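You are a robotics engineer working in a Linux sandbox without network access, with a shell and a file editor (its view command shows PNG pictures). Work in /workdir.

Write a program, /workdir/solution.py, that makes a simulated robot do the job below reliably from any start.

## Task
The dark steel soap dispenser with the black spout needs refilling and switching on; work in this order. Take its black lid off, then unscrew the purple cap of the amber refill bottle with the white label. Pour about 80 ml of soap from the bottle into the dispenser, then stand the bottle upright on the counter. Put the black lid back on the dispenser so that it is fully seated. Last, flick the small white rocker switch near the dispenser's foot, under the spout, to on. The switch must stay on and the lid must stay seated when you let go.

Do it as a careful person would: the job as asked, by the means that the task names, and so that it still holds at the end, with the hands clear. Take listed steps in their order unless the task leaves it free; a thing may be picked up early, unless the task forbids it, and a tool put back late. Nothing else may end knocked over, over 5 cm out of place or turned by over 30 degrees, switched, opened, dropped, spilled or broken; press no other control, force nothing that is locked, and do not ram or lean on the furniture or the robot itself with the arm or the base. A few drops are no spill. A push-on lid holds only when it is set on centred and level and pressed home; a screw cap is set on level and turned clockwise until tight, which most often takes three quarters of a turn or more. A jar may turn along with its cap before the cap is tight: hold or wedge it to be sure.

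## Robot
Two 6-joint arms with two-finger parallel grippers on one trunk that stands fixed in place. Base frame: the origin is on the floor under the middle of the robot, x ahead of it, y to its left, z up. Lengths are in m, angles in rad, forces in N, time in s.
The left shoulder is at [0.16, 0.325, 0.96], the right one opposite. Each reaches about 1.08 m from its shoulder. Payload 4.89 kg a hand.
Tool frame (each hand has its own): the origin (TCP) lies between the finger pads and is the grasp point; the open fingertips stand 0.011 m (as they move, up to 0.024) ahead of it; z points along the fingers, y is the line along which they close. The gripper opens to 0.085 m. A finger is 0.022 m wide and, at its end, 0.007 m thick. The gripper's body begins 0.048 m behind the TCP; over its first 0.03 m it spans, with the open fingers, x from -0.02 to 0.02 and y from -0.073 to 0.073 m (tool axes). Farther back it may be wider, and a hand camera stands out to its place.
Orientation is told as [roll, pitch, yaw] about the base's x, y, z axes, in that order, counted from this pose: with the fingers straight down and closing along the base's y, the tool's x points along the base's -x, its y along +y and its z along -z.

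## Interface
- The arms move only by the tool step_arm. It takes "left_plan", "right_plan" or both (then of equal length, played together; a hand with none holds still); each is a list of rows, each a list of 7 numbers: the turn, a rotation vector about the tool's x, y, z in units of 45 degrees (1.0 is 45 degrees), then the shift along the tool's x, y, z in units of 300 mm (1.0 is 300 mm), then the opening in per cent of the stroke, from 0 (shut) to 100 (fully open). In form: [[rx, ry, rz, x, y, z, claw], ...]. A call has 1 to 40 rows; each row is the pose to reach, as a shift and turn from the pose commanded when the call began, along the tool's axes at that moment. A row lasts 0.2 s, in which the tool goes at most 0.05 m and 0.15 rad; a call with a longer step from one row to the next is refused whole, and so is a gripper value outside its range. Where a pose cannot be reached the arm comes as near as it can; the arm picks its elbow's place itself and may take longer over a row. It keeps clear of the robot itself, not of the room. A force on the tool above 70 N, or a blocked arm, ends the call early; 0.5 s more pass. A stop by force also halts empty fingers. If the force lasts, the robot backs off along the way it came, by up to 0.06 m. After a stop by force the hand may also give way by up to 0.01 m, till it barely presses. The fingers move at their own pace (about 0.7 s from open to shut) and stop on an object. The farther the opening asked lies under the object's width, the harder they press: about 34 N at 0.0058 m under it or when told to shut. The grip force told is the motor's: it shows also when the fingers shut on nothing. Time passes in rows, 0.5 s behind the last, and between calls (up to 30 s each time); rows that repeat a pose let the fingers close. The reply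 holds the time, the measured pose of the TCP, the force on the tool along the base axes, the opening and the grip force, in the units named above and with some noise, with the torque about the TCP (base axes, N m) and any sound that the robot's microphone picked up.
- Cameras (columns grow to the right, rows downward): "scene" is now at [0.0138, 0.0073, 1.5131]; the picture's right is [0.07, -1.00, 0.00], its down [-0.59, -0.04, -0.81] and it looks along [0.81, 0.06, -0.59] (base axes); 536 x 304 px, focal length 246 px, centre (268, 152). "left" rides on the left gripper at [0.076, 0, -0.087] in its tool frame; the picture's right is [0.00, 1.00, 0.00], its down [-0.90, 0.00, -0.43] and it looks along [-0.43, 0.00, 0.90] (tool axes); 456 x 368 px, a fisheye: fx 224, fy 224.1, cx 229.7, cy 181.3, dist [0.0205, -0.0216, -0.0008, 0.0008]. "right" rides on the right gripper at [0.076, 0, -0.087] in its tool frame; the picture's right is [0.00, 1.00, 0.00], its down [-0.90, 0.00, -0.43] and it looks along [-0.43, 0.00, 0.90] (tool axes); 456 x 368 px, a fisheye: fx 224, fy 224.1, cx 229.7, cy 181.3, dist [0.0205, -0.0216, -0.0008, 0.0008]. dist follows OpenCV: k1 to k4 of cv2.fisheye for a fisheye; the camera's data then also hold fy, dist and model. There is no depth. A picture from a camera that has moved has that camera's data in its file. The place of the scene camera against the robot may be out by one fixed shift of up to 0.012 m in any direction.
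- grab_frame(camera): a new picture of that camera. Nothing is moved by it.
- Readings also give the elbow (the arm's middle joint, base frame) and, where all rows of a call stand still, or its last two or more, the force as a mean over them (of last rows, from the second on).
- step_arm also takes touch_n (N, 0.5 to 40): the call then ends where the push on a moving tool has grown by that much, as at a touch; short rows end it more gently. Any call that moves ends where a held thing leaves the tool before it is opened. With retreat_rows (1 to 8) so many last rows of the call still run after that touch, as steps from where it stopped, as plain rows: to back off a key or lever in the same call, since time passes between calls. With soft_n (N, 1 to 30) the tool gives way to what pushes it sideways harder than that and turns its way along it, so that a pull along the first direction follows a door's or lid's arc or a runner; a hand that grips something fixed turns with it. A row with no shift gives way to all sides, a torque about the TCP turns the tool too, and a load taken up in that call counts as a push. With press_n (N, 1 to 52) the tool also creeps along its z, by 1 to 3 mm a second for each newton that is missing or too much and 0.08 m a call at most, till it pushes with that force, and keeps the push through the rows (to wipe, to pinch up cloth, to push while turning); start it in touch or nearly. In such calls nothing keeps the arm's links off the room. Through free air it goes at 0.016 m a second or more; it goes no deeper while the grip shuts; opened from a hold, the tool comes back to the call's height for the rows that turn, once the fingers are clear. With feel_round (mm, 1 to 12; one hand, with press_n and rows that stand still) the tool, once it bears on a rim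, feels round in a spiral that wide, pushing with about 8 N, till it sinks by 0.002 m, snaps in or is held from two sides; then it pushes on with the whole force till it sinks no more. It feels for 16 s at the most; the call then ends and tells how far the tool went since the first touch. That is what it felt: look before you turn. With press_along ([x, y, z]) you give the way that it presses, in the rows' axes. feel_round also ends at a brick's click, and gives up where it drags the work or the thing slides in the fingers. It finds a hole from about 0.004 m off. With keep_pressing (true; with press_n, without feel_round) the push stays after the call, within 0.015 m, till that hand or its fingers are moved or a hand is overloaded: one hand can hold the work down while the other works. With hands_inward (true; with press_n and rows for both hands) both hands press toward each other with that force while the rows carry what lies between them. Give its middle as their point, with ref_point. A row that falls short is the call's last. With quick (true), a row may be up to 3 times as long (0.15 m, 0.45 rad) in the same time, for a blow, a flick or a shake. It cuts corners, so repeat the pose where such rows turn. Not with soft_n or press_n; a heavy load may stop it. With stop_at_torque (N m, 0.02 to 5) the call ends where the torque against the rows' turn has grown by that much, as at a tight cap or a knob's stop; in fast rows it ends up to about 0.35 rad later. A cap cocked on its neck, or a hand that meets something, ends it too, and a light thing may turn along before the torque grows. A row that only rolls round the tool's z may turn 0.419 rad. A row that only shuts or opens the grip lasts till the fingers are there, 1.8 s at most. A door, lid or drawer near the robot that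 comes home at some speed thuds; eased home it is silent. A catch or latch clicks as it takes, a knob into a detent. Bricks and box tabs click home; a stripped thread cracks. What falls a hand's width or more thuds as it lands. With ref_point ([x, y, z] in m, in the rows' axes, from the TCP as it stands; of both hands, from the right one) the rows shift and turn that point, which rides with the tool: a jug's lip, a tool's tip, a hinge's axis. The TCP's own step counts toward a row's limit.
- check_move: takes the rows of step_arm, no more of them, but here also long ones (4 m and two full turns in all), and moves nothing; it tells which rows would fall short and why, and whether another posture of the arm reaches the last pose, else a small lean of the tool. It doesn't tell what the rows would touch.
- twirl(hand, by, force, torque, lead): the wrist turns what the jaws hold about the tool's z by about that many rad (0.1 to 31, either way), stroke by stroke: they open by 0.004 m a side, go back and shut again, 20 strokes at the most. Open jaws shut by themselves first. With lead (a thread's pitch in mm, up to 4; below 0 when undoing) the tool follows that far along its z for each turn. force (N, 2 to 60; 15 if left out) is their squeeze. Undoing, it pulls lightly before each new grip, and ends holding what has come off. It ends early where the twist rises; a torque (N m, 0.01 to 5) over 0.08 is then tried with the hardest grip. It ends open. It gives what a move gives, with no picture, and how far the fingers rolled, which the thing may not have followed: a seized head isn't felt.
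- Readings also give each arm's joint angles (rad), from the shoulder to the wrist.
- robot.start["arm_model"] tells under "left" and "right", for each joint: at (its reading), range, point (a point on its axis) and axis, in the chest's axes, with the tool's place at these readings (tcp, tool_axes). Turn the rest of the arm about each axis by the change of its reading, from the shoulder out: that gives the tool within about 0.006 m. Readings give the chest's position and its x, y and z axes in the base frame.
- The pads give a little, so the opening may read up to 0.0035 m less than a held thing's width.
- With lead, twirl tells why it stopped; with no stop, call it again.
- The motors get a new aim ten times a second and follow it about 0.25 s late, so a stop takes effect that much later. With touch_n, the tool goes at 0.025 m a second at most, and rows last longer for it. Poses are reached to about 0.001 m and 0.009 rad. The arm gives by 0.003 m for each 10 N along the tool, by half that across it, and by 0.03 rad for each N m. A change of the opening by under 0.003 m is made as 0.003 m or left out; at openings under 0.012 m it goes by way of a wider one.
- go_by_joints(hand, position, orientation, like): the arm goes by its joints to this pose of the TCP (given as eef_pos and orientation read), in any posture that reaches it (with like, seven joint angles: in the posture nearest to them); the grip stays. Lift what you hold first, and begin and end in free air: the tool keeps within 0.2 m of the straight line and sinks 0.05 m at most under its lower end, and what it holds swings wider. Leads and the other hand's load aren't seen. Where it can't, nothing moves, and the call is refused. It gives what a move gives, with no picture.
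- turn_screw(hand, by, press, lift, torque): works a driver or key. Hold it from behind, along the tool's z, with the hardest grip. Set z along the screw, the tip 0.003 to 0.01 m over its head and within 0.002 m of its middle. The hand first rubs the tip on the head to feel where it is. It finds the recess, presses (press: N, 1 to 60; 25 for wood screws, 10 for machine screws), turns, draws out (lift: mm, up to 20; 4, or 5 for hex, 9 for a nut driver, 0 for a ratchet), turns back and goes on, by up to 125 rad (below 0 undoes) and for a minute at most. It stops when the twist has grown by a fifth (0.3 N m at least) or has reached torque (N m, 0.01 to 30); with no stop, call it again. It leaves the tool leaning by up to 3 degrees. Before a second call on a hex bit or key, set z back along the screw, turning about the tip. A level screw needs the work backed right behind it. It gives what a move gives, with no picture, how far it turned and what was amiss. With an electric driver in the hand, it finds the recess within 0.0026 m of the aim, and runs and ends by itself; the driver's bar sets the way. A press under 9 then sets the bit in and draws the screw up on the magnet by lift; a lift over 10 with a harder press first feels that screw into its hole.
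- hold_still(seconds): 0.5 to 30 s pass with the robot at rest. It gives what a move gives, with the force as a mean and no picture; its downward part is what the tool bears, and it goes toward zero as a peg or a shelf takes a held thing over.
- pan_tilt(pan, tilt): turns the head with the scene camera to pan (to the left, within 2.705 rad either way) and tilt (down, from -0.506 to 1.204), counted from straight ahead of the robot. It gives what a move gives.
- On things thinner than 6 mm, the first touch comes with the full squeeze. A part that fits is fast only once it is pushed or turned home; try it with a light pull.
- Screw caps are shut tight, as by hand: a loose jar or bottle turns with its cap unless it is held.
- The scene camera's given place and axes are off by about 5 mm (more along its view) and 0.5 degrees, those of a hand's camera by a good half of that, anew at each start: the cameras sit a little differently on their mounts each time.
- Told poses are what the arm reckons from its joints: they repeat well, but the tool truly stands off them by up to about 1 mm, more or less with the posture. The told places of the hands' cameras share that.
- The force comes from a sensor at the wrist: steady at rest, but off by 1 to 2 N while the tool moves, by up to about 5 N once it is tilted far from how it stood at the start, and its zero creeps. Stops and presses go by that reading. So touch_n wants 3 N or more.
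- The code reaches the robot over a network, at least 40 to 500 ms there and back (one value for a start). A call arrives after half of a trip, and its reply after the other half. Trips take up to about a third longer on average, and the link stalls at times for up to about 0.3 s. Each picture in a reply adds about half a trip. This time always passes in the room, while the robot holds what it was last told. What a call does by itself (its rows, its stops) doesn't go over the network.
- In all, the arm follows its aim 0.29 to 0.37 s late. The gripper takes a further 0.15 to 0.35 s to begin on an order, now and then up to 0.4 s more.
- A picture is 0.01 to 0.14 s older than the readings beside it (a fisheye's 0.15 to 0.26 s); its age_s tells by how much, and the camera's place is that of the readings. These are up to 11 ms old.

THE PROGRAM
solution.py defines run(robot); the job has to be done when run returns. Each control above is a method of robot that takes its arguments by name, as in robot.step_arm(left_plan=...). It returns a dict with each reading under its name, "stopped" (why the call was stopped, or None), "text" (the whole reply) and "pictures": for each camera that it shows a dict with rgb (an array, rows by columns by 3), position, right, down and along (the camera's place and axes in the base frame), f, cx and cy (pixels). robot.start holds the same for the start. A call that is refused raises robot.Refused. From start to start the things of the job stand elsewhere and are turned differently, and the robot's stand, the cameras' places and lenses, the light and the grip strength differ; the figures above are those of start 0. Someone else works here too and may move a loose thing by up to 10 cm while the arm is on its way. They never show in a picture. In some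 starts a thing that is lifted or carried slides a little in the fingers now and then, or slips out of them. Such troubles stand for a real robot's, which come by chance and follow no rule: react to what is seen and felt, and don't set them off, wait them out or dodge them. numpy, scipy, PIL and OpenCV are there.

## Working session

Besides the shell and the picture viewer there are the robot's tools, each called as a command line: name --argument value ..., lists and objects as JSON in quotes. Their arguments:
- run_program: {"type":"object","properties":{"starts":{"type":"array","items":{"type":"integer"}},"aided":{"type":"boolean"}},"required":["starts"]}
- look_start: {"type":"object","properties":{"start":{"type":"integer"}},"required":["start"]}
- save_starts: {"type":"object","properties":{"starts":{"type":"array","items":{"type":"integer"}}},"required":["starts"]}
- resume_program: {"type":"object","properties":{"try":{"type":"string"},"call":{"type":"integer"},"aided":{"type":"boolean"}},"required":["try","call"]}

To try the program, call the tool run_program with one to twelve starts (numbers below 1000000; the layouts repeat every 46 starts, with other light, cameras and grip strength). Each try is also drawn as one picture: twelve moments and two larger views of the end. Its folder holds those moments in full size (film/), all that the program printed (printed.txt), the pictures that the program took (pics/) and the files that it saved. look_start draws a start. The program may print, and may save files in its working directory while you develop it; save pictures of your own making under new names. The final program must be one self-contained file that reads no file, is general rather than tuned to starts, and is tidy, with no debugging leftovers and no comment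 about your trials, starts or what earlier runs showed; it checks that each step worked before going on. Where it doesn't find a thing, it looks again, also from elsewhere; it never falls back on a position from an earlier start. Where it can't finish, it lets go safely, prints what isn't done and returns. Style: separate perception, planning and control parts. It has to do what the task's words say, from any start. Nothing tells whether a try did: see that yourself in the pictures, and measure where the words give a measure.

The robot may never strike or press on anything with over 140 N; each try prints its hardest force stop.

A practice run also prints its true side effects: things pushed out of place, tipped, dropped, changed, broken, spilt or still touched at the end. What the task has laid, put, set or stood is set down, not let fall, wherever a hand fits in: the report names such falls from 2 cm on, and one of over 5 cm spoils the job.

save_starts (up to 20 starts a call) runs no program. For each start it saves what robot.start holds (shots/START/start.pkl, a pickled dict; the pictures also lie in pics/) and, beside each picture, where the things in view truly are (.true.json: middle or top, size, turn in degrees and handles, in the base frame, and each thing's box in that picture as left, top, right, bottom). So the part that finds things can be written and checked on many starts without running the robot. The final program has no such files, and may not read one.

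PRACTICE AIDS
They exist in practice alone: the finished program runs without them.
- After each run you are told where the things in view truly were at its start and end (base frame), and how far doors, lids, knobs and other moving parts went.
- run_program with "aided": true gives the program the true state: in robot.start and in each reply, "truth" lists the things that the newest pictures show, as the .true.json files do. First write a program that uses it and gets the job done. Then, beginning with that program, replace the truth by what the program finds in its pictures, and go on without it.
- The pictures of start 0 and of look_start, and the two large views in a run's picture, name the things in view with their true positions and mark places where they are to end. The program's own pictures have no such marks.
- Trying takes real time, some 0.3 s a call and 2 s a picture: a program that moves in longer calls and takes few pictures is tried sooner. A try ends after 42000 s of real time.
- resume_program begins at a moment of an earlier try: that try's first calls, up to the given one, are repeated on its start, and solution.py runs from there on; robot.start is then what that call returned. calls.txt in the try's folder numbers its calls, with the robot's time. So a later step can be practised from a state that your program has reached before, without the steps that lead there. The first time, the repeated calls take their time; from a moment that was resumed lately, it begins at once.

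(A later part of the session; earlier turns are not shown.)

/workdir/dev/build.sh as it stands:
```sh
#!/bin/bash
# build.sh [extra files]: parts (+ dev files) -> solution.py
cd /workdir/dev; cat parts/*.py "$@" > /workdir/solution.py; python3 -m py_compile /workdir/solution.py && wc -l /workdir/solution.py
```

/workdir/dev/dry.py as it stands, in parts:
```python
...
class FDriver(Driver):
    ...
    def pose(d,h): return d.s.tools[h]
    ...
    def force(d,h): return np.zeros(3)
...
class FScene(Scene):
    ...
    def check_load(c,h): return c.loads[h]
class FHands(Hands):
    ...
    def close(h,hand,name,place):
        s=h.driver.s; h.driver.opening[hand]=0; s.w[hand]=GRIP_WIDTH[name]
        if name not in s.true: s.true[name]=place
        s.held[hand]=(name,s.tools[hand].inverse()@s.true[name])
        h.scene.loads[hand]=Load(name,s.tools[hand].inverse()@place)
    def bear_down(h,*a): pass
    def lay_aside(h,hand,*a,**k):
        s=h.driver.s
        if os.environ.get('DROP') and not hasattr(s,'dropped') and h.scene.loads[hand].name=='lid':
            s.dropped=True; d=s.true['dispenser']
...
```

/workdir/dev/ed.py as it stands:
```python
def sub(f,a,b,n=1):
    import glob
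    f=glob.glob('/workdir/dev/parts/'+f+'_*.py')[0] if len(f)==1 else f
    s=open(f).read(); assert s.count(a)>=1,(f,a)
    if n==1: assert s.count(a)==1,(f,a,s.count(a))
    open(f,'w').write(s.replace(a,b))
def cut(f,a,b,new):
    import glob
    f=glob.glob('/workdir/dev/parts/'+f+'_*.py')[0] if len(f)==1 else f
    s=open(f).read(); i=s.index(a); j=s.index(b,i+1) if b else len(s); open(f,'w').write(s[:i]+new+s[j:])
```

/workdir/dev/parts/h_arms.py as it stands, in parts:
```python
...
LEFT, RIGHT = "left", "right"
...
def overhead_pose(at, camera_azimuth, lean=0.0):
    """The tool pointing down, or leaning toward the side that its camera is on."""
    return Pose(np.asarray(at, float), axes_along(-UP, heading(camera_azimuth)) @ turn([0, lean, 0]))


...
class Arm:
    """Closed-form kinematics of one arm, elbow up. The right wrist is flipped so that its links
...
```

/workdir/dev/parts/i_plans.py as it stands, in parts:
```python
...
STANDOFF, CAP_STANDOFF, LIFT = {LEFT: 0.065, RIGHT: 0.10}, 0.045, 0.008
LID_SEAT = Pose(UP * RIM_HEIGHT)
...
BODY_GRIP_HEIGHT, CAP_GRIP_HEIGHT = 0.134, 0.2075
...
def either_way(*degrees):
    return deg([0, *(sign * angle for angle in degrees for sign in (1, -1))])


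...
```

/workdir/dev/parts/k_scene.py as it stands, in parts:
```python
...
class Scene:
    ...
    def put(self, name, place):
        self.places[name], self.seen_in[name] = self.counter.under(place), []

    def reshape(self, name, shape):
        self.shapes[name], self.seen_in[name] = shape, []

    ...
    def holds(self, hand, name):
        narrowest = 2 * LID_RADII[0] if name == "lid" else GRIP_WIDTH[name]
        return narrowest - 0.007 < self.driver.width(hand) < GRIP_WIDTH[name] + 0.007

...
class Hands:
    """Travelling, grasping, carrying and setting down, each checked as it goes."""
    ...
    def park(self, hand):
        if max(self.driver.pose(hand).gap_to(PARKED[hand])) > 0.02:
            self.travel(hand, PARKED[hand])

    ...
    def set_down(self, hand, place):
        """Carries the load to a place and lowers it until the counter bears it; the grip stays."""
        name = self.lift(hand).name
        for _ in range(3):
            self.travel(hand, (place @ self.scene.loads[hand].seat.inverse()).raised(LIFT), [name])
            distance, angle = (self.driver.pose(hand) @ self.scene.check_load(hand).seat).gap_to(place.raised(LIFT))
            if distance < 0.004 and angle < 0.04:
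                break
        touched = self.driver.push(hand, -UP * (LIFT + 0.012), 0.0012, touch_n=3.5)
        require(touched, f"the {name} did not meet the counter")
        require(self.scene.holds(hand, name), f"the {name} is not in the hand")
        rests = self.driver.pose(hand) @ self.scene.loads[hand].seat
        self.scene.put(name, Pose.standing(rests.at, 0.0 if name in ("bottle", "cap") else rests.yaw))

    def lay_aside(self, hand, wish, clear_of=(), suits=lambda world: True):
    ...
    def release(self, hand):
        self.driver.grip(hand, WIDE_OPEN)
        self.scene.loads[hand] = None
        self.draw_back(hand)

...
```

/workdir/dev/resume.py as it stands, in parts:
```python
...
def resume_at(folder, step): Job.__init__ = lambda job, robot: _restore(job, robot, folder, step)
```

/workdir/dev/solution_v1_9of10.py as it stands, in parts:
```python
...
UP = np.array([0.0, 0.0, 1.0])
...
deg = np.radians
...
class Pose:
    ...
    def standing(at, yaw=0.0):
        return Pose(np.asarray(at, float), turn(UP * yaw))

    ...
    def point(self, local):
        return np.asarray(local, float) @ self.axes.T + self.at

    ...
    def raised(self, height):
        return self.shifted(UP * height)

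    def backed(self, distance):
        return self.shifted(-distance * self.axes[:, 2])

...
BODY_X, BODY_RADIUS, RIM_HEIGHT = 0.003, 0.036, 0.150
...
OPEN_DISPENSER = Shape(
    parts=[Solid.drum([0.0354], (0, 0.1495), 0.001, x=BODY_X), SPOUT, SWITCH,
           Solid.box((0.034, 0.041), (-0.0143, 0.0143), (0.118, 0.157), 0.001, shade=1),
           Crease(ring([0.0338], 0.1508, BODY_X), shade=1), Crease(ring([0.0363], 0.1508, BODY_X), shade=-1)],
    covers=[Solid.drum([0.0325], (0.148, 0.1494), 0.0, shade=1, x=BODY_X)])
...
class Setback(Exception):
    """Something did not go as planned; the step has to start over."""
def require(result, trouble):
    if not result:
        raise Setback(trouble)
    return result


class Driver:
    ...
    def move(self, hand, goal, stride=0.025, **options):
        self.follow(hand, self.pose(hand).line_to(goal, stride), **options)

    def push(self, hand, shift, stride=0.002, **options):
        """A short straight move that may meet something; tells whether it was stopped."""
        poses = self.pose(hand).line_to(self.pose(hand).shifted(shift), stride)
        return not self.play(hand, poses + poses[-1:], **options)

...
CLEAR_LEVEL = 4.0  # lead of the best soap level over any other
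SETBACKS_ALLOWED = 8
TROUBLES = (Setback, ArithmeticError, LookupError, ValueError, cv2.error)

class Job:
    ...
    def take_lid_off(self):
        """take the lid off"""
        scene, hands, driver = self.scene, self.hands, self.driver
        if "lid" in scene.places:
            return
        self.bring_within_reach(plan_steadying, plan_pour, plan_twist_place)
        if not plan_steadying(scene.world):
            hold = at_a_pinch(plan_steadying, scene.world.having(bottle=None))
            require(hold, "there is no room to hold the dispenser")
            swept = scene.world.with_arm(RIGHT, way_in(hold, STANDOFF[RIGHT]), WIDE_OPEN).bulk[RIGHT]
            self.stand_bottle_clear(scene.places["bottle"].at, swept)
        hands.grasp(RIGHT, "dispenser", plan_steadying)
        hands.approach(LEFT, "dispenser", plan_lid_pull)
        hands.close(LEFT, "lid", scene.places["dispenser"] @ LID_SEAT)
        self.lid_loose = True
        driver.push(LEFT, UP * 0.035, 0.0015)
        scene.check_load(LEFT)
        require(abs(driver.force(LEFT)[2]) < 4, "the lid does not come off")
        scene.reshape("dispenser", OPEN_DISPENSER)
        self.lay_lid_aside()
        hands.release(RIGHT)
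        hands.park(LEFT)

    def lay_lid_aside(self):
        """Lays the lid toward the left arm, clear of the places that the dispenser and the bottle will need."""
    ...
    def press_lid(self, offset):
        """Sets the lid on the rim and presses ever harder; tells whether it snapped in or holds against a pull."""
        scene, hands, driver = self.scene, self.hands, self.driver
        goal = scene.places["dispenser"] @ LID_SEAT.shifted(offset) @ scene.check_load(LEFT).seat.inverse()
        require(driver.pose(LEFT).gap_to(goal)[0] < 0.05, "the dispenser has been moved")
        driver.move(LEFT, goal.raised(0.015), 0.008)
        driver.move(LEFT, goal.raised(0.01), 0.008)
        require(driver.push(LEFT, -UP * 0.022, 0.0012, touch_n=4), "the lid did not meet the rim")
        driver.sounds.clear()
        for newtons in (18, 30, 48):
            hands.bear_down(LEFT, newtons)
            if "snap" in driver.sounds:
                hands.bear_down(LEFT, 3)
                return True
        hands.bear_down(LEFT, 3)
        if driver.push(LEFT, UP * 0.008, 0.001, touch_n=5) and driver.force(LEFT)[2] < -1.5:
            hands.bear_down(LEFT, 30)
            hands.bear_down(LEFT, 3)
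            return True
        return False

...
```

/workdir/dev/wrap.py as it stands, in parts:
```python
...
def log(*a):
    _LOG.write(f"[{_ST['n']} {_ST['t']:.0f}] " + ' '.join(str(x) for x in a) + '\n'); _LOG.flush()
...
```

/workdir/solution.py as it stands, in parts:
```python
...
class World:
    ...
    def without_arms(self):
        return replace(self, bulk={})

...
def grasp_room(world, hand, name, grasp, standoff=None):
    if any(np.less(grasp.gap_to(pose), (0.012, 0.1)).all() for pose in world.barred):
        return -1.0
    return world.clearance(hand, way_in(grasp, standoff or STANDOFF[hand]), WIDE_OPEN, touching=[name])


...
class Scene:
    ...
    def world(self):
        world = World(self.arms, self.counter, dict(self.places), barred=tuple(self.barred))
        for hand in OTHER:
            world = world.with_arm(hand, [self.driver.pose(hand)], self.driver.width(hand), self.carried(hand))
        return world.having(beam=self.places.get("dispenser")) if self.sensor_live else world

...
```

run_program --starts '[41,43,44,26,25]' --aided true

```text
start 41: the program ran to its end; ended at 437 s after 195 calls; force stops 0; side effects: none; picture: runs/040_start41/film.png
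truly, at the start (base frame, m): sensor soap dispenser middle [0.906, 0.187, 0.961], turned 151.0 degrees; soap refill bottle middle [0.931, -0.155, 0.974], turned -160.0 degrees; counter top [1.08, -0.38, 0.875], turned -180.0 degrees
truly, at the end (base frame, m): sensor soap dispenser middle [0.908, 0.184, 0.961], turned 150.0 degrees; soap refill bottle middle [0.912, -0.135, 0.974], turned -158.0 degrees; counter top [1.08, -0.38, 0.875], turned -180.0 degrees; dispenser lid middle [0.889, 0.152, 1.032], turned 150.0 degrees; water jug middle [0.882, 0.428, 0.945], turned 20.0 degrees; bottle cap middle [0.769, 0.15, 0.883], turned -164.0 degrees
truly, parts that move: care chest top drawer slides from 0 (shut) to 360 (open) mm: 0 at the start, 0 to 0 on the way, 0 at the end; care chest middle drawer slides from 0 (shut) to 360 (open) mm: 0 at the start, 0 to 0 on the way, 0 at the end; hair dryer switch slides from 0 (shut) to 22 (open) mm: 0 at the start, 0 to 0 on the way, 0 at the end; flosser dial turns from 0 (shut) to 160 (open) degrees: 0 at the start, 0 to 0 on the way, 0 at the end; jet button slides from 0 (shut) to 3 (open) mm: -0 at the start, -0 to -0 on the way, -0 at the end; dispenser switch turns from -9 (shut) to 9 (open) degrees: -9 at the start, -9 to 9 on the way, 9 at the end; makeup chest top drawer slides from 0 (shut) to 360 (open) mm: 0 at the start, 0 to 0 on the way, 0 at the end; makeup chest middle drawer slides from 0 (shut) to 360 (open) mm: 0 at the start, 0 to 0 on the way, 0 at the end

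start 43: the program ran to its end; ended at 456 s after 222 calls; force stops 0; side effects: none; picture: runs/040_start43/film.png
truly, at the start (base frame, m): sensor soap dispenser middle [0.816, -0.044, 0.961], turned 157.0 degrees; soap refill bottle middle [0.827, -0.343, 0.974], turned 160.0 degrees; bottle cap middle [0.827, -0.343, 1.068], turned 159.0 degrees; dispenser lid middle [0.801, -0.079, 1.032], turned 157.0 degrees
truly, at the end (base frame, m): sensor soap dispenser middle [0.815, -0.047, 0.961], turned 153.0 degrees; soap refill bottle middle [0.908, -0.321, 0.974], turned 161.0 degrees; counter top [1.03, -0.38, 0.875], turned -180.0 degrees; water jug middle [0.832, 0.428, 0.945], turned 20.0 degrees; bottle cap middle [0.69, 0.191, 0.883], turned 161.0 degrees; dispenser lid middle [0.798, -0.08, 1.032], turned 154.0 degrees
truly, parts that move: makeup chest top drawer slides from 0 (shut) to 360 (open) mm: 0 at the start, 0 to 0 on the way, 0 at the end; care chest top drawer slides from 0 (shut) to 360 (open) mm: 0 at the start, 0 to 0 on the way, 0 at the end; roller switch turns from -9 (shut) to 9 (open) degrees: -9 at the start, -9 to -9 on the way, -9 at the end; care chest middle drawer slides from 0 (shut) to 360 (open) mm: 0 at the start, 0 to 0 on the way, 0 at the end; dispenser switch turns from -9 (shut) to 9 (open) degrees: -9 at the start, -9 to 9 on the way, 9 at the end; makeup chest middle drawer slides from 0 (shut) to 360 (open) mm: 0 at the start, 0 to 0 on the way, 0 at the end; cleaner button slides from 0 (shut) to 3 (open) mm: -0 at the start, -0 to -0 on the way, -0 at the end; roller set lid turns from 0 (shut) to 100 (open) degrees: -0 at the start, -0 to -0 on the way, -0 at the end

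start 44: the program ran to its end; ended at 482 s after 263 calls; force stops 0; side effects: none; picture: runs/040_start44/film.png
truly, at the start (base frame, m): sensor soap dispenser middle [0.871, 0.167, 0.961], turned -35.0 degrees; soap refill bottle middle [0.7, -0.078, 0.974], turned -93.0 degrees; counter top [1.03, -0.38, 0.875], turned -180.0 degrees; bottle cap middle [0.7, -0.078, 1.068], turned -93.0 degrees
truly, at the end (base frame, m): sensor soap dispenser middle [0.869, 0.172, 0.961], turned -38.0 degrees; soap refill bottle middle [0.859, -0.019, 0.974], turned -158.0 degrees; counter top [1.03, -0.38, 0.875], turned -180.0 degrees; dispenser lid middle [0.892, 0.201, 1.032], turned -39.0 degrees; water jug middle [0.832, 0.428, 0.945], turned 20.0 degrees; bottle cap middle [0.694, 0.413, 0.883], turned 100.0 degrees
truly, parts that move: care chest top drawer slides from 0 (shut) to 360 (open) mm: 0 at the start, 0 to 0 on the way, 0 at the end; jet button slides from 0 (shut) to 3 (open) mm: -0 at the start, -0 to -0 on the way, -0 at the end; flosser dial turns from 0 (shut) to 160 (open) degrees: 0 at the start, 0 to 0 on the way, 0 at the end; hair dryer switch slides from 0 (shut) to 22 (open) mm: 0 at the start, 0 to 0 on the way, 0 at the end; care chest middle drawer slides from 0 (shut) to 360 (open) mm: 0 at the start, 0 to 0 on the way, 0 at the end; makeup chest top drawer slides from 0 (shut) to 360 (open) mm: 0 at the start, 0 to 0 on the way, 0 at the end; dispenser switch turns from -9 (shut) to 9 (open) degrees: -9 at the start, -9 to 9 on the way, 9 at the end; roller switch turns from -9 (shut) to 9 (open) degrees: -9 at the start, -9 to -9 on the way, -9 at the end

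start 26: the program ran to its end; ended at 424 s after 216 calls; force stops 0; side effects: none; picture: runs/040_start26/film.png
truly, at the start (base frame, m): sensor soap dispenser middle [0.834, 0.085, 0.961], turned 156.0 degrees; soap refill bottle middle [0.894, -0.357, 0.974], turned 76.0 degrees; counter top [1.08, -0.38, 0.875], turned -180.0 degrees
truly, at the end (base frame, m): sensor soap dispenser middle [0.838, 0.085, 0.961], turned 155.0 degrees; soap refill bottle middle [0.973, -0.338, 0.974], turned 77.0 degrees; counter top [1.08, -0.38, 0.875], turned -180.0 degrees; dispenser lid middle [0.822, 0.051, 1.032], turned 155.0 degrees; water jug middle [0.882, 0.428, 0.945], turned 20.0 degrees
truly, parts that move: care chest top drawer slides from 0 (shut) to 360 (open) mm: 0 at the start, 0 to 0 on the way, 0 at the end; care chest middle drawer slides from 0 (shut) to 360 (open) mm: 0 at the start, 0 to 0 on the way, 0 at the end; roller switch turns from -9 (shut) to 9 (open) degrees: -9 at the start, -9 to -9 on the way, -9 at the end; dispenser switch turns from -9 (shut) to 9 (open) degrees: -9 at the start, -9 to 9 on the way, 9 at the end; makeup chest top drawer slides from 0 (shut) to 360 (open) mm: 0 at the start, 0 to 0 on the way, 0 at the end; makeup chest middle drawer slides from 0 (shut) to 360 (open) mm: 0 at the start, 0 to 0 on the way, 0 at the end; cleaner button slides from 0 (shut) to 3 (open) mm: -0 at the start, -0 to -0 on the way, -0 at the end; flosser dial turns from 0 (shut) to 160 (open) degrees: 0 at the start, 0 to 0 on the way, 0 at the end

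start 25: the program ran to its end; ended at 395 s after 211 calls; force stops 0; side effects: none; picture: runs/040_start25/film.png
truly, at the start (base frame, m): sensor soap dispenser middle [0.962, 0.262, 0.961], turned 40.0 degrees; soap refill bottle middle [0.928, -0.247, 0.974], turned 153.0 degrees; counter top [1.08, -0.33, 0.875], turned -180.0 degrees
truly, at the end (base frame, m): sensor soap dispenser middle [0.96, 0.263, 0.961], turned 39.0 degrees; soap refill bottle middle [0.931, -0.246, 0.974], turned 153.0 degrees; counter top [1.08, -0.33, 0.875], turned -180.0 degrees; dispenser lid middle [0.937, 0.292, 1.032], turned 38.0 degrees; water jug middle [0.882, 0.478, 0.945], turned 20.0 degrees
truly, parts that move: care chest top drawer slides from 0 (shut) to 360 (open) mm: 0 at the start, 0 to 0 on the way, 0 at the end; jet button slides from 0 (shut) to 3 (open) mm: -0 at the start, -0 to -0 on the way, -0 at the end; flosser dial turns from 0 (shut) to 160 (open) degrees: 0 at the start, 0 to 0 on the way, 0 at the end; hair dryer switch slides from 0 (shut) to 22 (open) mm: 0 at the start, 0 to 0 on the way, 0 at the end; care chest middle drawer slides from 0 (shut) to 360 (open) mm: 0 at the start, 0 to 0 on the way, 0 at the end; dispenser switch turns from -9 (shut) to 9 (open) degrees: -9 at the start, -9 to 9 on the way, 9 at the end; makeup chest top drawer slides from 0 (shut) to 360 (open) mm: 0 at the start, 0 to 0 on the way, 0 at the end; makeup chest middle drawer slides from 0 (shut) to 360 (open) mm: 0 at the start, 0 to 0 on the way, 0 at the end
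```

```bash
cd /workdir/dev; ./lg.sh 040 | cut -c1-260; grep -h "close left dispenser" ../runs/040*/log.txt
```

```text
#### 040_start25
|find_t@0|take_l@12 carried disp to [-122.0, -28.0, 0.0] -45.0|unscre@65 gauge 32.3 11.0 v24|pour_s@101 tipped 125.0 gauge 13.8 1.4 v49|seat_l@133
[150 298] about dispenser left v56 0.40 -> 0.40 [-2.0, -2.0, -0.0]
[150 298] track dispenser left v58 s 0.24 sh 1.00 err [-0.3, 0.5, -0.0] yaw 0.7 lean 0.0 3.1s snap|switch@168 click poke -65.0 10 0.0 True|put_di@192 carried disp to [-2.0, -1.0, 0.0] 0.0
#### 040_start26
|find_t@0|take_l@12 carried disp to [-0.0, 28.0, 0.0] -44.0|unscre@63 gauge 32.5 14.1 v23|pour_s@98
[100 217] track dispenser left v36 s 0.71 sh 1.00 err [-3.5, 0.4, -0.0] yaw 0.1 lean 0.0
[105 222] track dispenser left v39 s 0.71 sh 1.00 err [-3.4, 0.4, -0.0] yaw -0.1 lean 0.0
[108 227] track dispenser left v41 s 0.70 sh 1.00 err [-3.4, 0.4, -0.0] yaw -0.1 lean 0.0
[111 231] track dispenser left v43 s 0.70 sh 1.00 err [-3.3, 0.4, -0.0] yaw -0.1 lean 0.0 tipped 125.0 gauge 1.0 0.0 v48|seat_l@130 snap|switch@166 carried disp to [-2.0, 28.0, 0.0] -104.0 click poke -65.0 10 0.0 True|put_di@197 carried disp to [2.0, -4.0, 0.0
#### 040_start41
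|find_t@0|take_l@12|unscre@44 gauge 32.0 13.5 v18|pour_s@79 tipped 125.0 gauge 28.8 1.4 v46|seat_l@118
[130 303] SLID lid [-1.1, -0.1, 1.2] 3.1 s 0.73
[135 317] SLID lid [2.6, 0.1, -2.2] 0.5 s 0.86 snap|switch@155 carried disp to [0.0, -0.0, 0.0] -120.0 click poke -65.0 10 0.0 True|put_di@186
[188 418] SLID dispenser [-1.1, -0.3, -3.4] 0.3 s 0.77 carried disp to [0.0, 0.0, 0.0] 0.0
#### 040_start43
|find_t@0|take_l@12 carried disp to [-2.0, 1.0, 0.0] -46.0|unscre@66 gauge 32.1 9.3 v24|pour_s@101 tipped 125.0 gauge 1.0 0.0 v49|seat_l@133
[151 326] track dispenser left v58 s 0.32 sh 1.00 err [0.0, 1.5, -0.1] yaw -0.3 lean 0.0 2.8s snap|switch@173 carried disp to [-2.0, 1.0, -0.0] -106.0 click poke -72.0 10 0.0 True|put_di@203 carried disp to [-0.0, -5.0, 0.0] -2.0
#### 040_start44
|find_t@0|take_l@12 carried disp to [-31.0, 0.0, 0.0] -45.0
[70 122] moved sensor soap dispenser [1.0, 1.0, 11.0] -81.0 -81.0
[80 141] moved sensor soap dispenser [-1.0, 1.0, -10.0] -82.0 -80.0|unscre@82 gauge 0.0 0.0 v34 gauge 33.6 10.3 v42|pour_s@148 tipped 120.8 gauge 28.7 0.6 v69|seat_l@185 snap|switch@221 click poke 58.0 10 0.0 True|put_di@244 carried disp to [-3.0, 0.0, 0.0] 0.
[24 53] close left dispenser 0.0722 z [0.17, -0.21, -0.96] x [0.62, -0.74, 0.27] F [-0.8, 0.8, 0.3]
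[176 331] close left dispenser 0.0722 z [0.0, 0.0, -1.0] x [0.08, 1.0, 0.0] F [0.4, 0.7, 3.6]
[202 380] close left dispenser 0.0722 z [-0.02, -0.26, -0.97] x [-0.09, -0.96, 0.26] F [-1.0, 0.6, -0.1]
[24 53] close left dispenser 0.072 z [0.2, 0.17, -0.97] x [-0.73, -0.63, -0.26] F [0.1, 0.3, -0.5]
[174 347] close left dispenser 0.072 z [0.01, -0.01, -1.0] x [-0.94, -0.35, -0.0] F [-1.1, 0.2, 0.9]
[207 406] close left dispenser 0.072 z [0.09, -0.24, -0.97] x [-0.35, 0.9, -0.26] F [-0.1, 0.8, -0.6]
[163 365] close left dispenser 0.072 z [0.21, 0.15, -0.97] x [-0.79, -0.56, -0.26] F [-1.5, -0.8, 0.2]
[24 47] close left dispenser 0.0721 z [0.49, 0.45, -0.74] x [0.54, 0.5, 0.67] F [0.6, -2.5, -0.2]
[181 378] close left dispenser 0.0721 z [0.23, 0.09, -0.97] x [-0.9, -0.36, -0.25] F [0.2, -2.1, 0.6]
[213 437] close left dispenser 0.0717 z [0.34, -0.58, -0.74] x [-0.37, 0.64, -0.67] F [1.8, -1.0, -0.2]
[24 46] close left dispenser 0.0721 z [0.15, 0.21, -0.97] x [0.55, 0.79, 0.26] F [0.0, 0.2, 0.4]
[229 419] close left dispenser 0.0721 z [-0.0, 0.0, -1.0] x [0.99, 0.14, 0.0] F [0.2, -0.9, 0.6]
[254 465] close left dispenser 0.0721 z [0.26, 0.03, -0.97] x [0.96, 0.14, 0.26] F [0.7, -1.5, 0.6]
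```

```bash
cd /workdir; sed -n '/== take_lid/,/== unscrew/p' runs/040_start44/log.txt | tail -22 | cut -c1-170; grep -H "moved sensor soap dispenser \[[^]]*, \([4-9]\|[1-9][0-9]\)\.0\]" runs/0[234]*/log.txt | cut -c1-120 | head -20
```

```text
[47 88] set down right [0.86, -0.037, 0.875] -3.0 F [-0.1, 0.0, 2.1] 0.6s
[51 95] track dispenser right v16 s 0.63 sh 1.00 err [-1.4, 1.1, 0.2] yaw 0.2 lean 0.0 
[53 97] track dispenser right v17 s 0.63 sh 1.00 err [-1.6, 1.1, 0.2] yaw -0.2 lean 0.0 
[55 100] track dispenser right v18 s 0.57 sh 0.96 err [-1.6, 1.1, 0.1] yaw -0.9 lean 0.0 
[57 104] track dispenser right v19 s 0.56 sh 0.57 err [-1.6, 1.3, 0.1] yaw -0.9 lean 0.0 
[59 108] close right dispenser 0.0716 z [0.53, 0.84, -0.13] x [0.07, 0.11, 0.99] F [0.3, 0.6, 0.7]
[61 111] track dispenser left v20 s 0.65 sh 0.98 err [-1.6, 1.3, 0.1] yaw -1.1 lean 0.0 
[63 112] track dispenser left v21 s 0.65 sh 0.94 err [-1.4, 0.5, 0.1] yaw -1.2 lean 0.0 
[65 115] track dispenser left v22 s 0.61 sh 0.97 err [-0.9, 0.2, 0.1] yaw -1.7 lean 0.0 
[67 118] track dispenser left v23 s 0.58 sh 0.99 err [-0.8, 0.3, 0.1] yaw -1.4 lean 0.0 
[69 122] close left lid 0.0689 z [0.17, 0.02, -0.98] x [-0.98, -0.13, -0.17] F [0.4, -0.1, 1.2]
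[70 122]    moved sensor soap dispenser [1.0, 1.0, 11.0] -81.0 -81.0
[70 122]    moved dispenser lid [0.0, -1.0, 36.0] -80.0 -81.0
[70 128]     step_arm None ['heard: pop'] 
[71 128] load lid v24 s 0.66 sh 0.86 w 0.0689 err [-0.7, 0.1, -0.5] yaw -2.4 lean 0.3 seat [3.1, -0.0, 20.0]
[72 128] load lid v25 s 0.67 sh 0.86 w 0.0689 err [-0.7, 0.1, -0.5] yaw -2.4 lean 0.3 seat [3.1, -0.0, 20.0]
[73 128] load lid v26 s 0.66 sh 0.86 w 0.0689 err [-0.7, 0.1, -0.5] yaw -2.4 lean 0.3 seat [3.1, -0.0, 20.0]
[75 135] load lid v27 s 0.68 sh 0.87 w 0.0689 err [-0.4, -0.4, -0.0] yaw -2.4 lean 0.4 seat [3.1, 0.0, 20.0]
[76 138] set down left [0.769, 0.304, 0.875] -172.0 F [0.8, -0.4, 0.9] 0.4s
[79 141] track lid left v28 s 0.78 sh 1.00 err [0.8, -0.3, 0.1] yaw 0.2 lean 0.0 
[80 141]    moved sensor soap dispenser [-1.0, 1.0, -10.0] -82.0 -80.0
[82 149] == unscrew_cap
runs/024_start8/log.txt:[223 376]    moved sensor soap dispenser [0.0, 0.0, 8.0] -59.0 -59.0
runs/025_start10/log.txt:[25 42]    moved sensor soap dispenser [0.0, 0.0, 8.0] -16.0 -16.0
runs/025_start10/log.txt:[200 374]    moved sensor soap dispenser [1.0, 0.0, 8.0] 30.0 30.0
runs/025_start5/log.txt:[27 45]    moved sensor soap dispenser [0.0, 0.0, 8.0] -31.0 -31.0
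runs/025_start5/log.txt:[195 340]    moved sensor soap dispenser [0.0, 0.0, 5.0] -28.0 -28.0
runs/025_start9/log.txt:[174 347]    moved sensor soap dispenser [0.0, 0.0, 8.0] -178.0 -178.0
runs/026_start12/log.txt:[155 334]    moved sensor soap dispenser [0.0, 0.0, 8.0] 52.0 52.0
runs/026_start4/log.txt:[27 40]    moved sensor soap dispenser [0.0, 0.0, 5.0] -116.0 -116.0
runs/029_start12/log.txt:[153 339]    moved sensor soap dispenser [0.0, 0.0, 8.0] 53.0 53.0
runs/029_start15/log.txt:[206 369]    moved sensor soap dispenser [1.0, 1.0, 8.0] -172.0 -172.0
runs/029_start26/log.txt:[27 54]    moved sensor soap dispenser [0.0, -1.0, 4.0] 158.0 158.0
runs/029_start26/log.txt:[202 395]    moved sensor soap dispenser [0.0, -1.0, 4.0] -152.0 -152.0
runs/029_start27/log.txt:[155 295]    moved sensor soap dispenser [0.0, 0.0, 8.0] 92.0 92.0
runs/029_start3/log.txt:[155 328]    moved sensor soap dispenser [0.0, 0.0, 8.0] -46.0 -46.0
runs/029_start4/log.txt:[27 40]    moved sensor soap dispenser [0.0, 0.0, 7.0] -115.0 -115.0
runs/029_start4/log.txt:[211 369]    moved sensor soap dispenser [0.0, 1.0, 7.0] -162.0 -162.0
runs/032_start18/log.txt:[161 314]    moved sensor soap dispenser [-1.0, 0.0, 8.0] 135.0 135.0
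runs/032_start19/log.txt:[204 406]    moved sensor soap dispenser [-1.0, 0.0, 8.0] 71.0 71.0
runs/033_start19/log.txt:[173 349]    moved sensor soap dispenser [0.0, 0.0, 7.0] 71.0 71.0
runs/033_start24/log.txt:[25 46]    moved sensor soap dispenser [0.0, 0.0, 7.0] -34.0 -34.0
```

```bash
cd /workdir/dev; cat > y8.py <<'E'
exec(open('ed.py').read())
sub('k','''        touched = self.driver.push(hand, -UP * (LIFT + 0.012), 0.0012, touch_n=3.5)
        require(touched, f"the {name} did not meet the counter")
        require(self.scene.holds(hand, name), f"the {name} is not in the hand")
        rests = self.driver.pose(hand) @ self.scene.loads[hand].seat
        self.scene.put(name, Pose.standing(rests.at, 0.0 if name in ("bottle", "cap") else rests.yaw))
''','''        self.lower(hand, LIFT + 0.012)
        rests = self.driver.pose(hand) @ self.scene.loads[hand].seat
        self.scene.put(name, Pose.standing(rests.at, 0.0 if name in ("bottle", "cap") else rests.yaw))

    def lower(self, hand, farthest):
        name = self.scene.loads[hand].name
        require(self.driver.push(hand, -UP * farthest, 0.0012, touch_n=3.5), f"the {name} did not meet the counter")
        require(self.scene.holds(hand, name), f"the {name} is not in the hand")
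''')
sub('l','''        self.lid_loose = True
        driver.push(LEFT, UP * 0.035, 0.0015)
        scene.check_load(LEFT)
        require(abs(driver.force(LEFT)[2]) < 4, "the lid does not come off")
        scene.reshape("dispenser", OPEN_DISPENSER)
        self.lay_lid_aside()
        hands.release(RIGHT)
        hands.park(LEFT)
''','''        self.pull_lid()
        self.lay_lid_aside()
        hands.release(RIGHT)
        hands.park(LEFT)

    def pull_lid(self):
        """Pulls the lid straight up. The dispenser may slide up in the other hand meanwhile, so it is stood again."""
        scene, hands, driver = self.scene, self.hands, self.driver
        self.lid_loose, gripped_at = True, driver.pose(LEFT).at
        driver.push(LEFT, UP * LID_PULL, 0.0015)
        if abs(driver.force(LEFT)[2]) > 4:
            driver.push(LEFT, gripped_at - driver.pose(LEFT).at)
            hands.release(LEFT)
            raise Setback("the lid does not come off")
        hands.lower(RIGHT, LID_PULL)
        scene.check_load(LEFT)
        scene.reshape("dispenser", OPEN_DISPENSER)
''')
sub('l','''        """take the lid off"""
        scene, hands, driver = self.scene, self.hands, self.driver
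''','''        """take the lid off"""
        scene, hands = self.scene, self.hands
''')
sub('l','''SETBACKS_ALLOWED = 8
''','''LID_PULL = 0.035
SETBACKS_ALLOWED = 8
''')
sub('dry.py','''    def bear_down(h,*a): pass
''','''    def bear_down(h,*a): pass
    def lower(h,hand,far):
        if far!=LID_PULL: Hands.lower(h,hand,far)
''')
E
python3 y8.py; cat resume.py; grep -h "close left lid" -A1 ../runs/04*/log.txt | grep -v "^--" | cut -c1-130 | head; grep -h "set down left" ../runs/03[2-6]*/log.txt ../runs/04*/log.txt | head -0
```

```text
def _restore(job, robot, folder, step):
    st = next(s for n, name, s in _pk.load(open(f'/workdir/runs/{folder}/data.pkl', 'rb'))['states'] if name == step)
    d = job.driver = Driver.__new__(Driver); d.robot, d.reading, d.sounds, d.opening, d.mounts = robot, robot.start, set(), dict(st['opening']), {h: list(np.reshape(m, (-1, 3))) for h, m in st['mounts'].items()}
    if 'left_eef_pos' not in d.reading: d.wait(0.5)
    s = job.scene = Scene(d, {h: Arm(st['start'], h) for h in OTHER}); job.hands = Hands(d, s)
    s.counter = Counter.__new__(Counter); s.counter.__dict__.update(st['counter']); C = s.counter; C.distances = C.distances if C.distances.shape[0] > 20 else np.ascontiguousarray(C.distances.transpose(1, 2, 0), np.float32)
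    for n, p in st['places'].items(): s.put(n, Pose(*p))
    s.loads = {h: l and Load(l[0], Pose(*l[1])) for h, l in st['loads'].items()}; s.shapes = {n: globals()[k] for n, k in st['shapes'].items()}
    d.opening = {h: 0.0 if s.loads[h] else WIDE_OPEN for h in OTHER}
    s.sensor_live = st['live']; job.__dict__.update({k: Pose(*v[1:]) if isinstance(v, tuple) else v for k, v in st['job'].items()}); robot.start = {**robot.start, **st['start']}
    _ST['skip'] = [f.__name__ for f in _steps(job)].index(step)
def resume_at(folder, step): Job.__init__ = lambda job, robot: _restore(job, robot, folder, step)
[52 97] close left lid 0.069 z [-0.0, -0.0, -1.0] x [0.08, 1.0, -0.0] F [-2.2, 0.8, 0.5]
[53 97]    moved dispenser lid [0.0, -1.0, 35.0] -5.0 -5.0
[143 291] close left lid 0.0683 z [0.17, -0.02, -0.99] x [-0.98, 0.07, -0.17] F [-1.7, 0.0, -0.1]
[144 291]    moved dispenser lid [0.0, 0.0, 8.0] 85.0 85.0
[50 100] close left lid 0.0684 z [0.16, 0.06, -0.99] x [0.92, 0.34, 0.17] F [0.6, -2.4, -0.7]
[51 100]    moved dispenser lid [-1.0, 0.0, 35.0] 110.0 110.0
[142 300] close left lid 0.0684 z [0.07, 0.17, -0.98] x [0.39, 0.9, 0.18] F [-0.6, -0.2, 0.0]
[143 300]    moved dispenser lid [0.0, 0.0, 8.0] 156.0 156.0
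[30 63] close left lid 0.0689 z [0.32, 0.58, -0.75] x [0.36, 0.65, 0.67] F [-0.1, -0.5, 0.5]
[31 63]    moved dispenser lid [1.0, 0.0, 35.0] 151.0 151.0
```

```bash
cd /workdir/dev; cat > y9.py <<'E'
exec(open('ed.py').read())
sub('l','''        hands.close(LEFT, "lid", scene.places["dispenser"] @ LID_SEAT)
        self.pull_lid()
''','''        self.pull_lid()
''')
sub('l','''        self.lid_loose, gripped_at = True, driver.pose(LEFT).at
        driver.push(LEFT, UP * LID_PULL, 0.0015)
        if abs(driver.force(LEFT)[2]) > 4:
''','''        gripped_at, unloaded = driver.pose(LEFT).at, driver.force(LEFT)[2]
        hands.close(LEFT, "lid", scene.places["dispenser"] @ LID_SEAT)
        self.lid_loose = True
        driver.push(LEFT, UP * LID_PULL, 0.0015)
        if driver.force(LEFT)[2] < unloaded - 4:
''')
sub('l','''        driver.move(LEFT, goal.raised(0.01), 0.008)
''','''        driver.move(LEFT, goal.raised(0.01), 0.008)
        unloaded = driver.force(LEFT)[2]
''')
sub('l','''        hands.bear_down(LEFT, 3)
        if driver.push(LEFT, UP * 0.008, 0.001, touch_n=5) and driver.force(LEFT)[2] < -1.5:
''','''        hands.bear_down(LEFT, unloaded + 2)
        if driver.push(LEFT, UP * 0.008, 0.001, touch_n=5) and driver.force(LEFT)[2] < unloaded - 1.5:
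''')
E
python3 y9.py; cat > X.py <<'E'

resume_at('040_start41', 'switch_on')
_balls = Arm.balls
def _thin(self, joints, pose, width):
    b = _balls(self, joints, pose, width); return np.vstack([b[:-22], b[-10:]])
Arm.balls = _thin
def body_grips(dispenser):
    return [overhead_pose(dispenser.point((BODY_X, 0, BODY_GRIP_HEIGHT)), dispenser.yaw + side + swing, lean)
            for lean in deg([28, -28, 15, -15]) for swing in either_way(25)[[1, 2, 0]] for side in (0.0, np.pi)]
E
./build.sh wrap.py resume.py X.py; grep "== " ../runs/040_start41/log.txt; python3 dry.py "[0,44]" "[0]"
```

```text
2396 /workdir/solution.py
[0 0] == find_things
[12 21] == take_lid_off
[44 103] == unscrew_cap
[79 188] == pour_soap
[118 282] == seat_lid
[155 348] == switch_on
[186 416] == put_dispenser_back
0 0 604  |unsc b(29,22) |pour b(24,22) |seat |swit poke-58 |put_ 
44 0 937  d(3,-45) b(16,-3) |unsc b(12,-54) b(10,1) |pour b(10,-10) |seat |swit poke58 |put_ d(3,45) 
```

resume_program --try "040_start41" --call 155 --aided true

```text
start 41: the program ran to its end; ended at 435 s after 39 calls; force stops 0; side effects: none; picture: runs/041_start41/film.png
truly, at the start (base frame, m): sensor soap dispenser middle [0.906, 0.187, 0.961], turned 151.0 degrees; soap refill bottle middle [0.931, -0.155, 0.974], turned -160.0 degrees; counter top [1.08, -0.38, 0.875], turned -180.0 degrees
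truly, at the end (base frame, m): sensor soap dispenser middle [0.908, 0.184, 0.961], turned 149.0 degrees; soap refill bottle middle [0.912, -0.135, 0.974], turned -158.0 degrees; counter top [1.08, -0.38, 0.875], turned -180.0 degrees; dispenser lid middle [0.889, 0.152, 1.032], turned 149.0 degrees; water jug middle [0.882, 0.428, 0.945], turned 20.0 degrees; bottle cap middle [0.769, 0.15, 0.883], turned -164.0 degrees
truly, parts that move: care chest top drawer slides from 0 (shut) to 360 (open) mm: 0 at the start, 0 to 0 on the way, 0 at the end; care chest middle drawer slides from 0 (shut) to 360 (open) mm: 0 at the start, 0 to 0 on the way, 0 at the end; makeup chest top drawer slides from 0 (shut) to 360 (open) mm: 0 at the start, 0 to 0 on the way, 0 at the end; makeup chest middle drawer slides from 0 (shut) to 360 (open) mm: 0 at the start, 0 to 0 on the way, 0 at the end; roller set lid turns from 0 (shut) to 100 (open) degrees: -0 at the start, -0 to -0 on the way, -0 at the end; cleaner lid turns from 0 (shut) to 100 (open) degrees: -0 at the start, -0 to -0 on the way, -0 at the end; hair dryer switch slides from 0 (shut) to 22 (open) mm: 0 at the start, 0 to 0 on the way, 0 at the end; dispenser switch turns from -9 (shut) to 9 (open) degrees: -9 at the start, -9 to 9 on the way, 9 at the end
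```

```bash
cd /workdir/dev; grep -v "track\|load\|about" ../runs/041*/log.txt | cut -c1-200
```

```text
[0 0] == switch_on
[8 365] close left dispenser 0.072 z [0.39, 0.27, -0.88] x [-0.72, -0.51, -0.47] F [-0.7, -0.4, 0.1]
[9 365]    moved sensor soap dispenser [0.0, 0.0, 8.0] 150.0 150.0
[9 365]    moved dispenser lid [0.0, 0.0, 8.0] 150.0 150.0
[13 377] set down left [0.888, 0.153, 0.875] -60.0 F [0.1, 0.4, -3.3] 0.9s
[13 377] carried disp to [0.0, 0.0, 0.0] -120.0
[17 384] bear 12 [0.2, 2.8, 9.6] 1008.6
[23 395] bear 12 [2.9, 1.4, 10.8] 1008.1
[25 403]     step_arm stopped in row 24 (right hand): the force on the tool changed by as much as was asked; the ['heard: click'] 
[26 405] poke -65.0 10 0.0 True
[29 409] bear 3 [0.7, -0.6, 3.8] 1007.6
[30 414] == put_dispenser_back
[35 426] set down left [0.888, 0.152, 0.875] 60.0 F [-0.5, -1.0, -2.5] 1.1s
[35 426] carried disp to [0.0, 0.0, 0.0] 0.0
```

```bash
cd /workdir/dev; ls ../runs | tail -3; cat > X.py <<'E'

resume_at('040_start41', 'switch_on')
_balls = Arm.balls
def _thin(self, joints, pose, width):
    b = _balls(self, joints, pose, width); b = np.vstack([b[:-22], b[-10:]]); b[-15:, 3] -= 0.004; return b
Arm.balls = _thin
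_bg = body_grips
def body_grips(dispenser):
    return [overhead_pose(dispenser.point((BODY_X, 0, BODY_GRIP_HEIGHT)), dispenser.yaw + deg(25), deg(28))] + _bg(dispenser)
_ps = plan_switching
def plan_switching(world, grips=None):
    bad = body_grips(world.things['dispenser'])[0]
    if not grips and grasp_room(world.without_arms(), LEFT, 'dispenser', bad) > 0:
        return bad, None, None
    return _ps(world, grips)
E
./build.sh wrap.py resume.py X.py
```

```text
040_start43
040_start44
041_start41
2402 /workdir/solution.py
```

resume_program --try "040_start41" --call 155 --aided true

```text
start 41: the program ran to its end; ended at 437 s after 40 calls; force stops 0; side effects: none; picture: runs/042_start41/film.png
truly, at the start (base frame, m): sensor soap dispenser middle [0.906, 0.187, 0.961], turned 151.0 degrees; soap refill bottle middle [0.931, -0.155, 0.974], turned -160.0 degrees; counter top [1.08, -0.38, 0.875], turned -180.0 degrees
truly, at the end (base frame, m): sensor soap dispenser middle [0.906, 0.186, 0.961], turned 151.0 degrees; soap refill bottle middle [0.912, -0.135, 0.974], turned -158.0 degrees; counter top [1.08, -0.38, 0.875], turned -180.0 degrees; dispenser lid middle [0.888, 0.153, 1.032], turned 151.0 degrees; water jug middle [0.882, 0.428, 0.945], turned 20.0 degrees; bottle cap middle [0.769, 0.15, 0.883], turned -164.0 degrees
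truly, parts that move: care chest top drawer slides from 0 (shut) to 360 (open) mm: 0 at the start, 0 to 0 on the way, 0 at the end; jet button slides from 0 (shut) to 3 (open) mm: -0 at the start, -0 to -0 on the way, -0 at the end; hair dryer switch slides from 0 (shut) to 22 (open) mm: 0 at the start, 0 to 0 on the way, 0 at the end; flosser dial turns from 0 (shut) to 160 (open) degrees: 0 at the start, 0 to 0 on the way, 0 at the end; care chest middle drawer slides from 0 (shut) to 360 (open) mm: 0 at the start, 0 to 0 on the way, 0 at the end; dispenser switch turns from -9 (shut) to 9 (open) degrees: -9 at the start, -9 to 9 on the way, 9 at the end
```

```bash
cd /workdir/dev; ./build.sh; grep -v "track\|load\|about" $(ls -d ../runs/* | tail -1)/log.txt | cut -c1-200
```

```text
2254 /workdir/solution.py
[0 0] == switch_on
[8 365] close left dispenser 0.072 z [0.21, 0.15, -0.97] x [-0.79, -0.56, -0.26] F [0.0, -0.4, 0.0]
[9 365]    moved sensor soap dispenser [0.0, 0.0, 8.0] 150.0 150.0
[9 365]    moved dispenser lid [0.0, 0.0, 7.0] 150.0 150.0
[13 377] set down left [0.888, 0.153, 0.875] -60.0 F [-0.5, -1.1, -3.1] 1.1s
[13 377] carried disp to [-0.0, 0.0, 0.0] -120.0
[17 384] bear 12 [-2.6, -0.1, 10.7] 1008.6
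[24 396] bear 12 [-2.3, -0.5, 10.4] 1007.4
[26 405]     step_arm stopped in row 26 (right hand): the force on the tool changed by as much as was asked; the ['heard: click'] 
[27 407] poke -65.0 10 0.0 True
[30 411] bear 3 [-2.0, -0.7, 1.9] 1006.1
[31 416] == put_dispenser_back
[36 428] set down left [0.887, 0.152, 0.875] 60.0 F [-1.6, -1.1, -2.4] 1.1s
[36 428] carried disp to [0.0, 0.0, 0.0] 0.0
```

```bash
cd /workdir/dev; cat > X.py <<'E'

resume_at('040_start41', 'switch_on')
_ps = plan_switching
def plan_switching(world, grips=None):
    plan = _ps(world, grips)
    if not grips and plan:
        bad = plan[0].backed(-0.028)
        if grasp_room(replace(world.without_arms(), allowance=0.1), LEFT, 'dispenser', bad) > 0:
            log('offering the deep grip'); return bad, None, None
        log('deep grip refused; barred:', len(world.barred))
    return plan
E
./build.sh wrap.py resume.py X.py
```

```text
2398 /workdir/solution.py
```

resume_program --try "040_start41" --call 155 --aided true

```text
start 41: the program ran to its end; ended at 476 s after 63 calls; force stops 0; side effects: none; picture: runs/043_start41/film.png
truly, at the start (base frame, m): sensor soap dispenser middle [0.906, 0.187, 0.961], turned 151.0 degrees; soap refill bottle middle [0.931, -0.155, 0.974], turned -160.0 degrees; counter top [1.08, -0.38, 0.875], turned -180.0 degrees
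truly, at the end (base frame, m): sensor soap dispenser middle [0.907, 0.183, 0.961], turned 150.0 degrees; soap refill bottle middle [0.912, -0.135, 0.974], turned -158.0 degrees; counter top [1.08, -0.38, 0.875], turned -180.0 degrees; dispenser lid middle [0.888, 0.151, 1.032], turned 150.0 degrees; water jug middle [0.882, 0.428, 0.945], turned 20.0 degrees; bottle cap middle [0.769, 0.15, 0.883], turned -164.0 degrees
truly, parts that move: care chest top drawer slides from 0 (shut) to 360 (open) mm: 0 at the start, 0 to 0 on the way, 0 at the end; jet button slides from 0 (shut) to 3 (open) mm: -0 at the start, -0 to -0 on the way, -0 at the end; hair dryer switch slides from 0 (shut) to 22 (open) mm: 0 at the start, 0 to 0 on the way, 0 at the end; flosser dial turns from 0 (shut) to 160 (open) degrees: 0 at the start, 0 to 0 on the way, 0 at the end; care chest middle drawer slides from 0 (shut) to 360 (open) mm: 0 at the start, 0 to 0 on the way, 0 at the end; dispenser switch turns from -9 (shut) to 9 (open) degrees: -9 at the start, -9 to 9 on the way, 9 at the end
```

```bash
cd /workdir/dev; ./build.sh; grep -v "track\|load\|about" $(ls -d ../runs/* | tail -1)/log.txt | cut -c1-200
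```

```text
2254 /workdir/solution.py
[0 0] == switch_on
[0 0] offering the deep grip
[5 360] SETBACK the left hand was stopped: stopped in row 4 (left hand): the force on the tool changed by as much as was asked; the commanded pose now lies on the row's line, as far along as the tool 
[16 385] find dispenser True s 0.74 err [0.7, 0.2, 0.2] yaw -0.2 lean 0.0
[19 385] find bottle True s 0.90 err [-0.0, 0.1, 0.2] yaw  lean 0.0
[25 394] find cap True s 0.89 err [1.7, -0.7, 0.2] yaw  lean 0.0
[25 394] recovered
[25 394] == switch_on
[25 394] deep grip refused; barred: 1
[33 409] close left dispenser 0.072 z [0.2, 0.15, -0.97] x [-0.79, -0.55, -0.25] F [-0.9, 0.0, -0.2]
[34 409]    moved sensor soap dispenser [1.0, 0.0, 8.0] 150.0 150.0
[34 409]    moved dispenser lid [0.0, 0.0, 8.0] 150.0 150.0
[38 420] set down left [0.888, 0.153, 0.875] -60.0 F [-0.7, -0.3, -3.0] 1.0s
[38 420] carried disp to [-0.0, -0.0, 0.0] -120.0
[41 427] bear 12 [0.0, -0.5, 9.4] 1009.0
[47 437] bear 12 [-1.8, -0.8, 12.1] 1008.2
[49 445]     step_arm stopped in row 24 (right hand): the force on the tool changed by as much as was asked; the ['heard: click'] 
[50 447] poke -65.0 10 0.0 True
[53 452] bear 3 [-1.9, 0.0, 2.0] 1007.6
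[54 457] == put_dispenser_back
[59 468] set down left [0.887, 0.152, 0.875] 60.0 F [-1.1, -1.5, -2.6] 0.9s
[59 468] carried disp to [0.0, 0.0, 0.0] 0.0
```

```bash
cd /workdir/dev; ./build.sh; wc -l ../solution.py; awk 'length>120' ../solution.py | head; python -m pyflakes ../solution.py 2>&1 | head; ls parts; grep -n -i -E "start [0-9]|trial|debug|run [0-9]" ../solution.py | head
```

```text
2254 /workdir/solution.py
2254 ../solution.py
python3.13: No module named pyflakes
a_geometry.py
b_shapes.py
c_things.py
d_views.py
e_finding.py
f_soap.py
g_counter.py
h_arms.py
i_plans.py
j_control.py
k_scene.py
l_job.py
```

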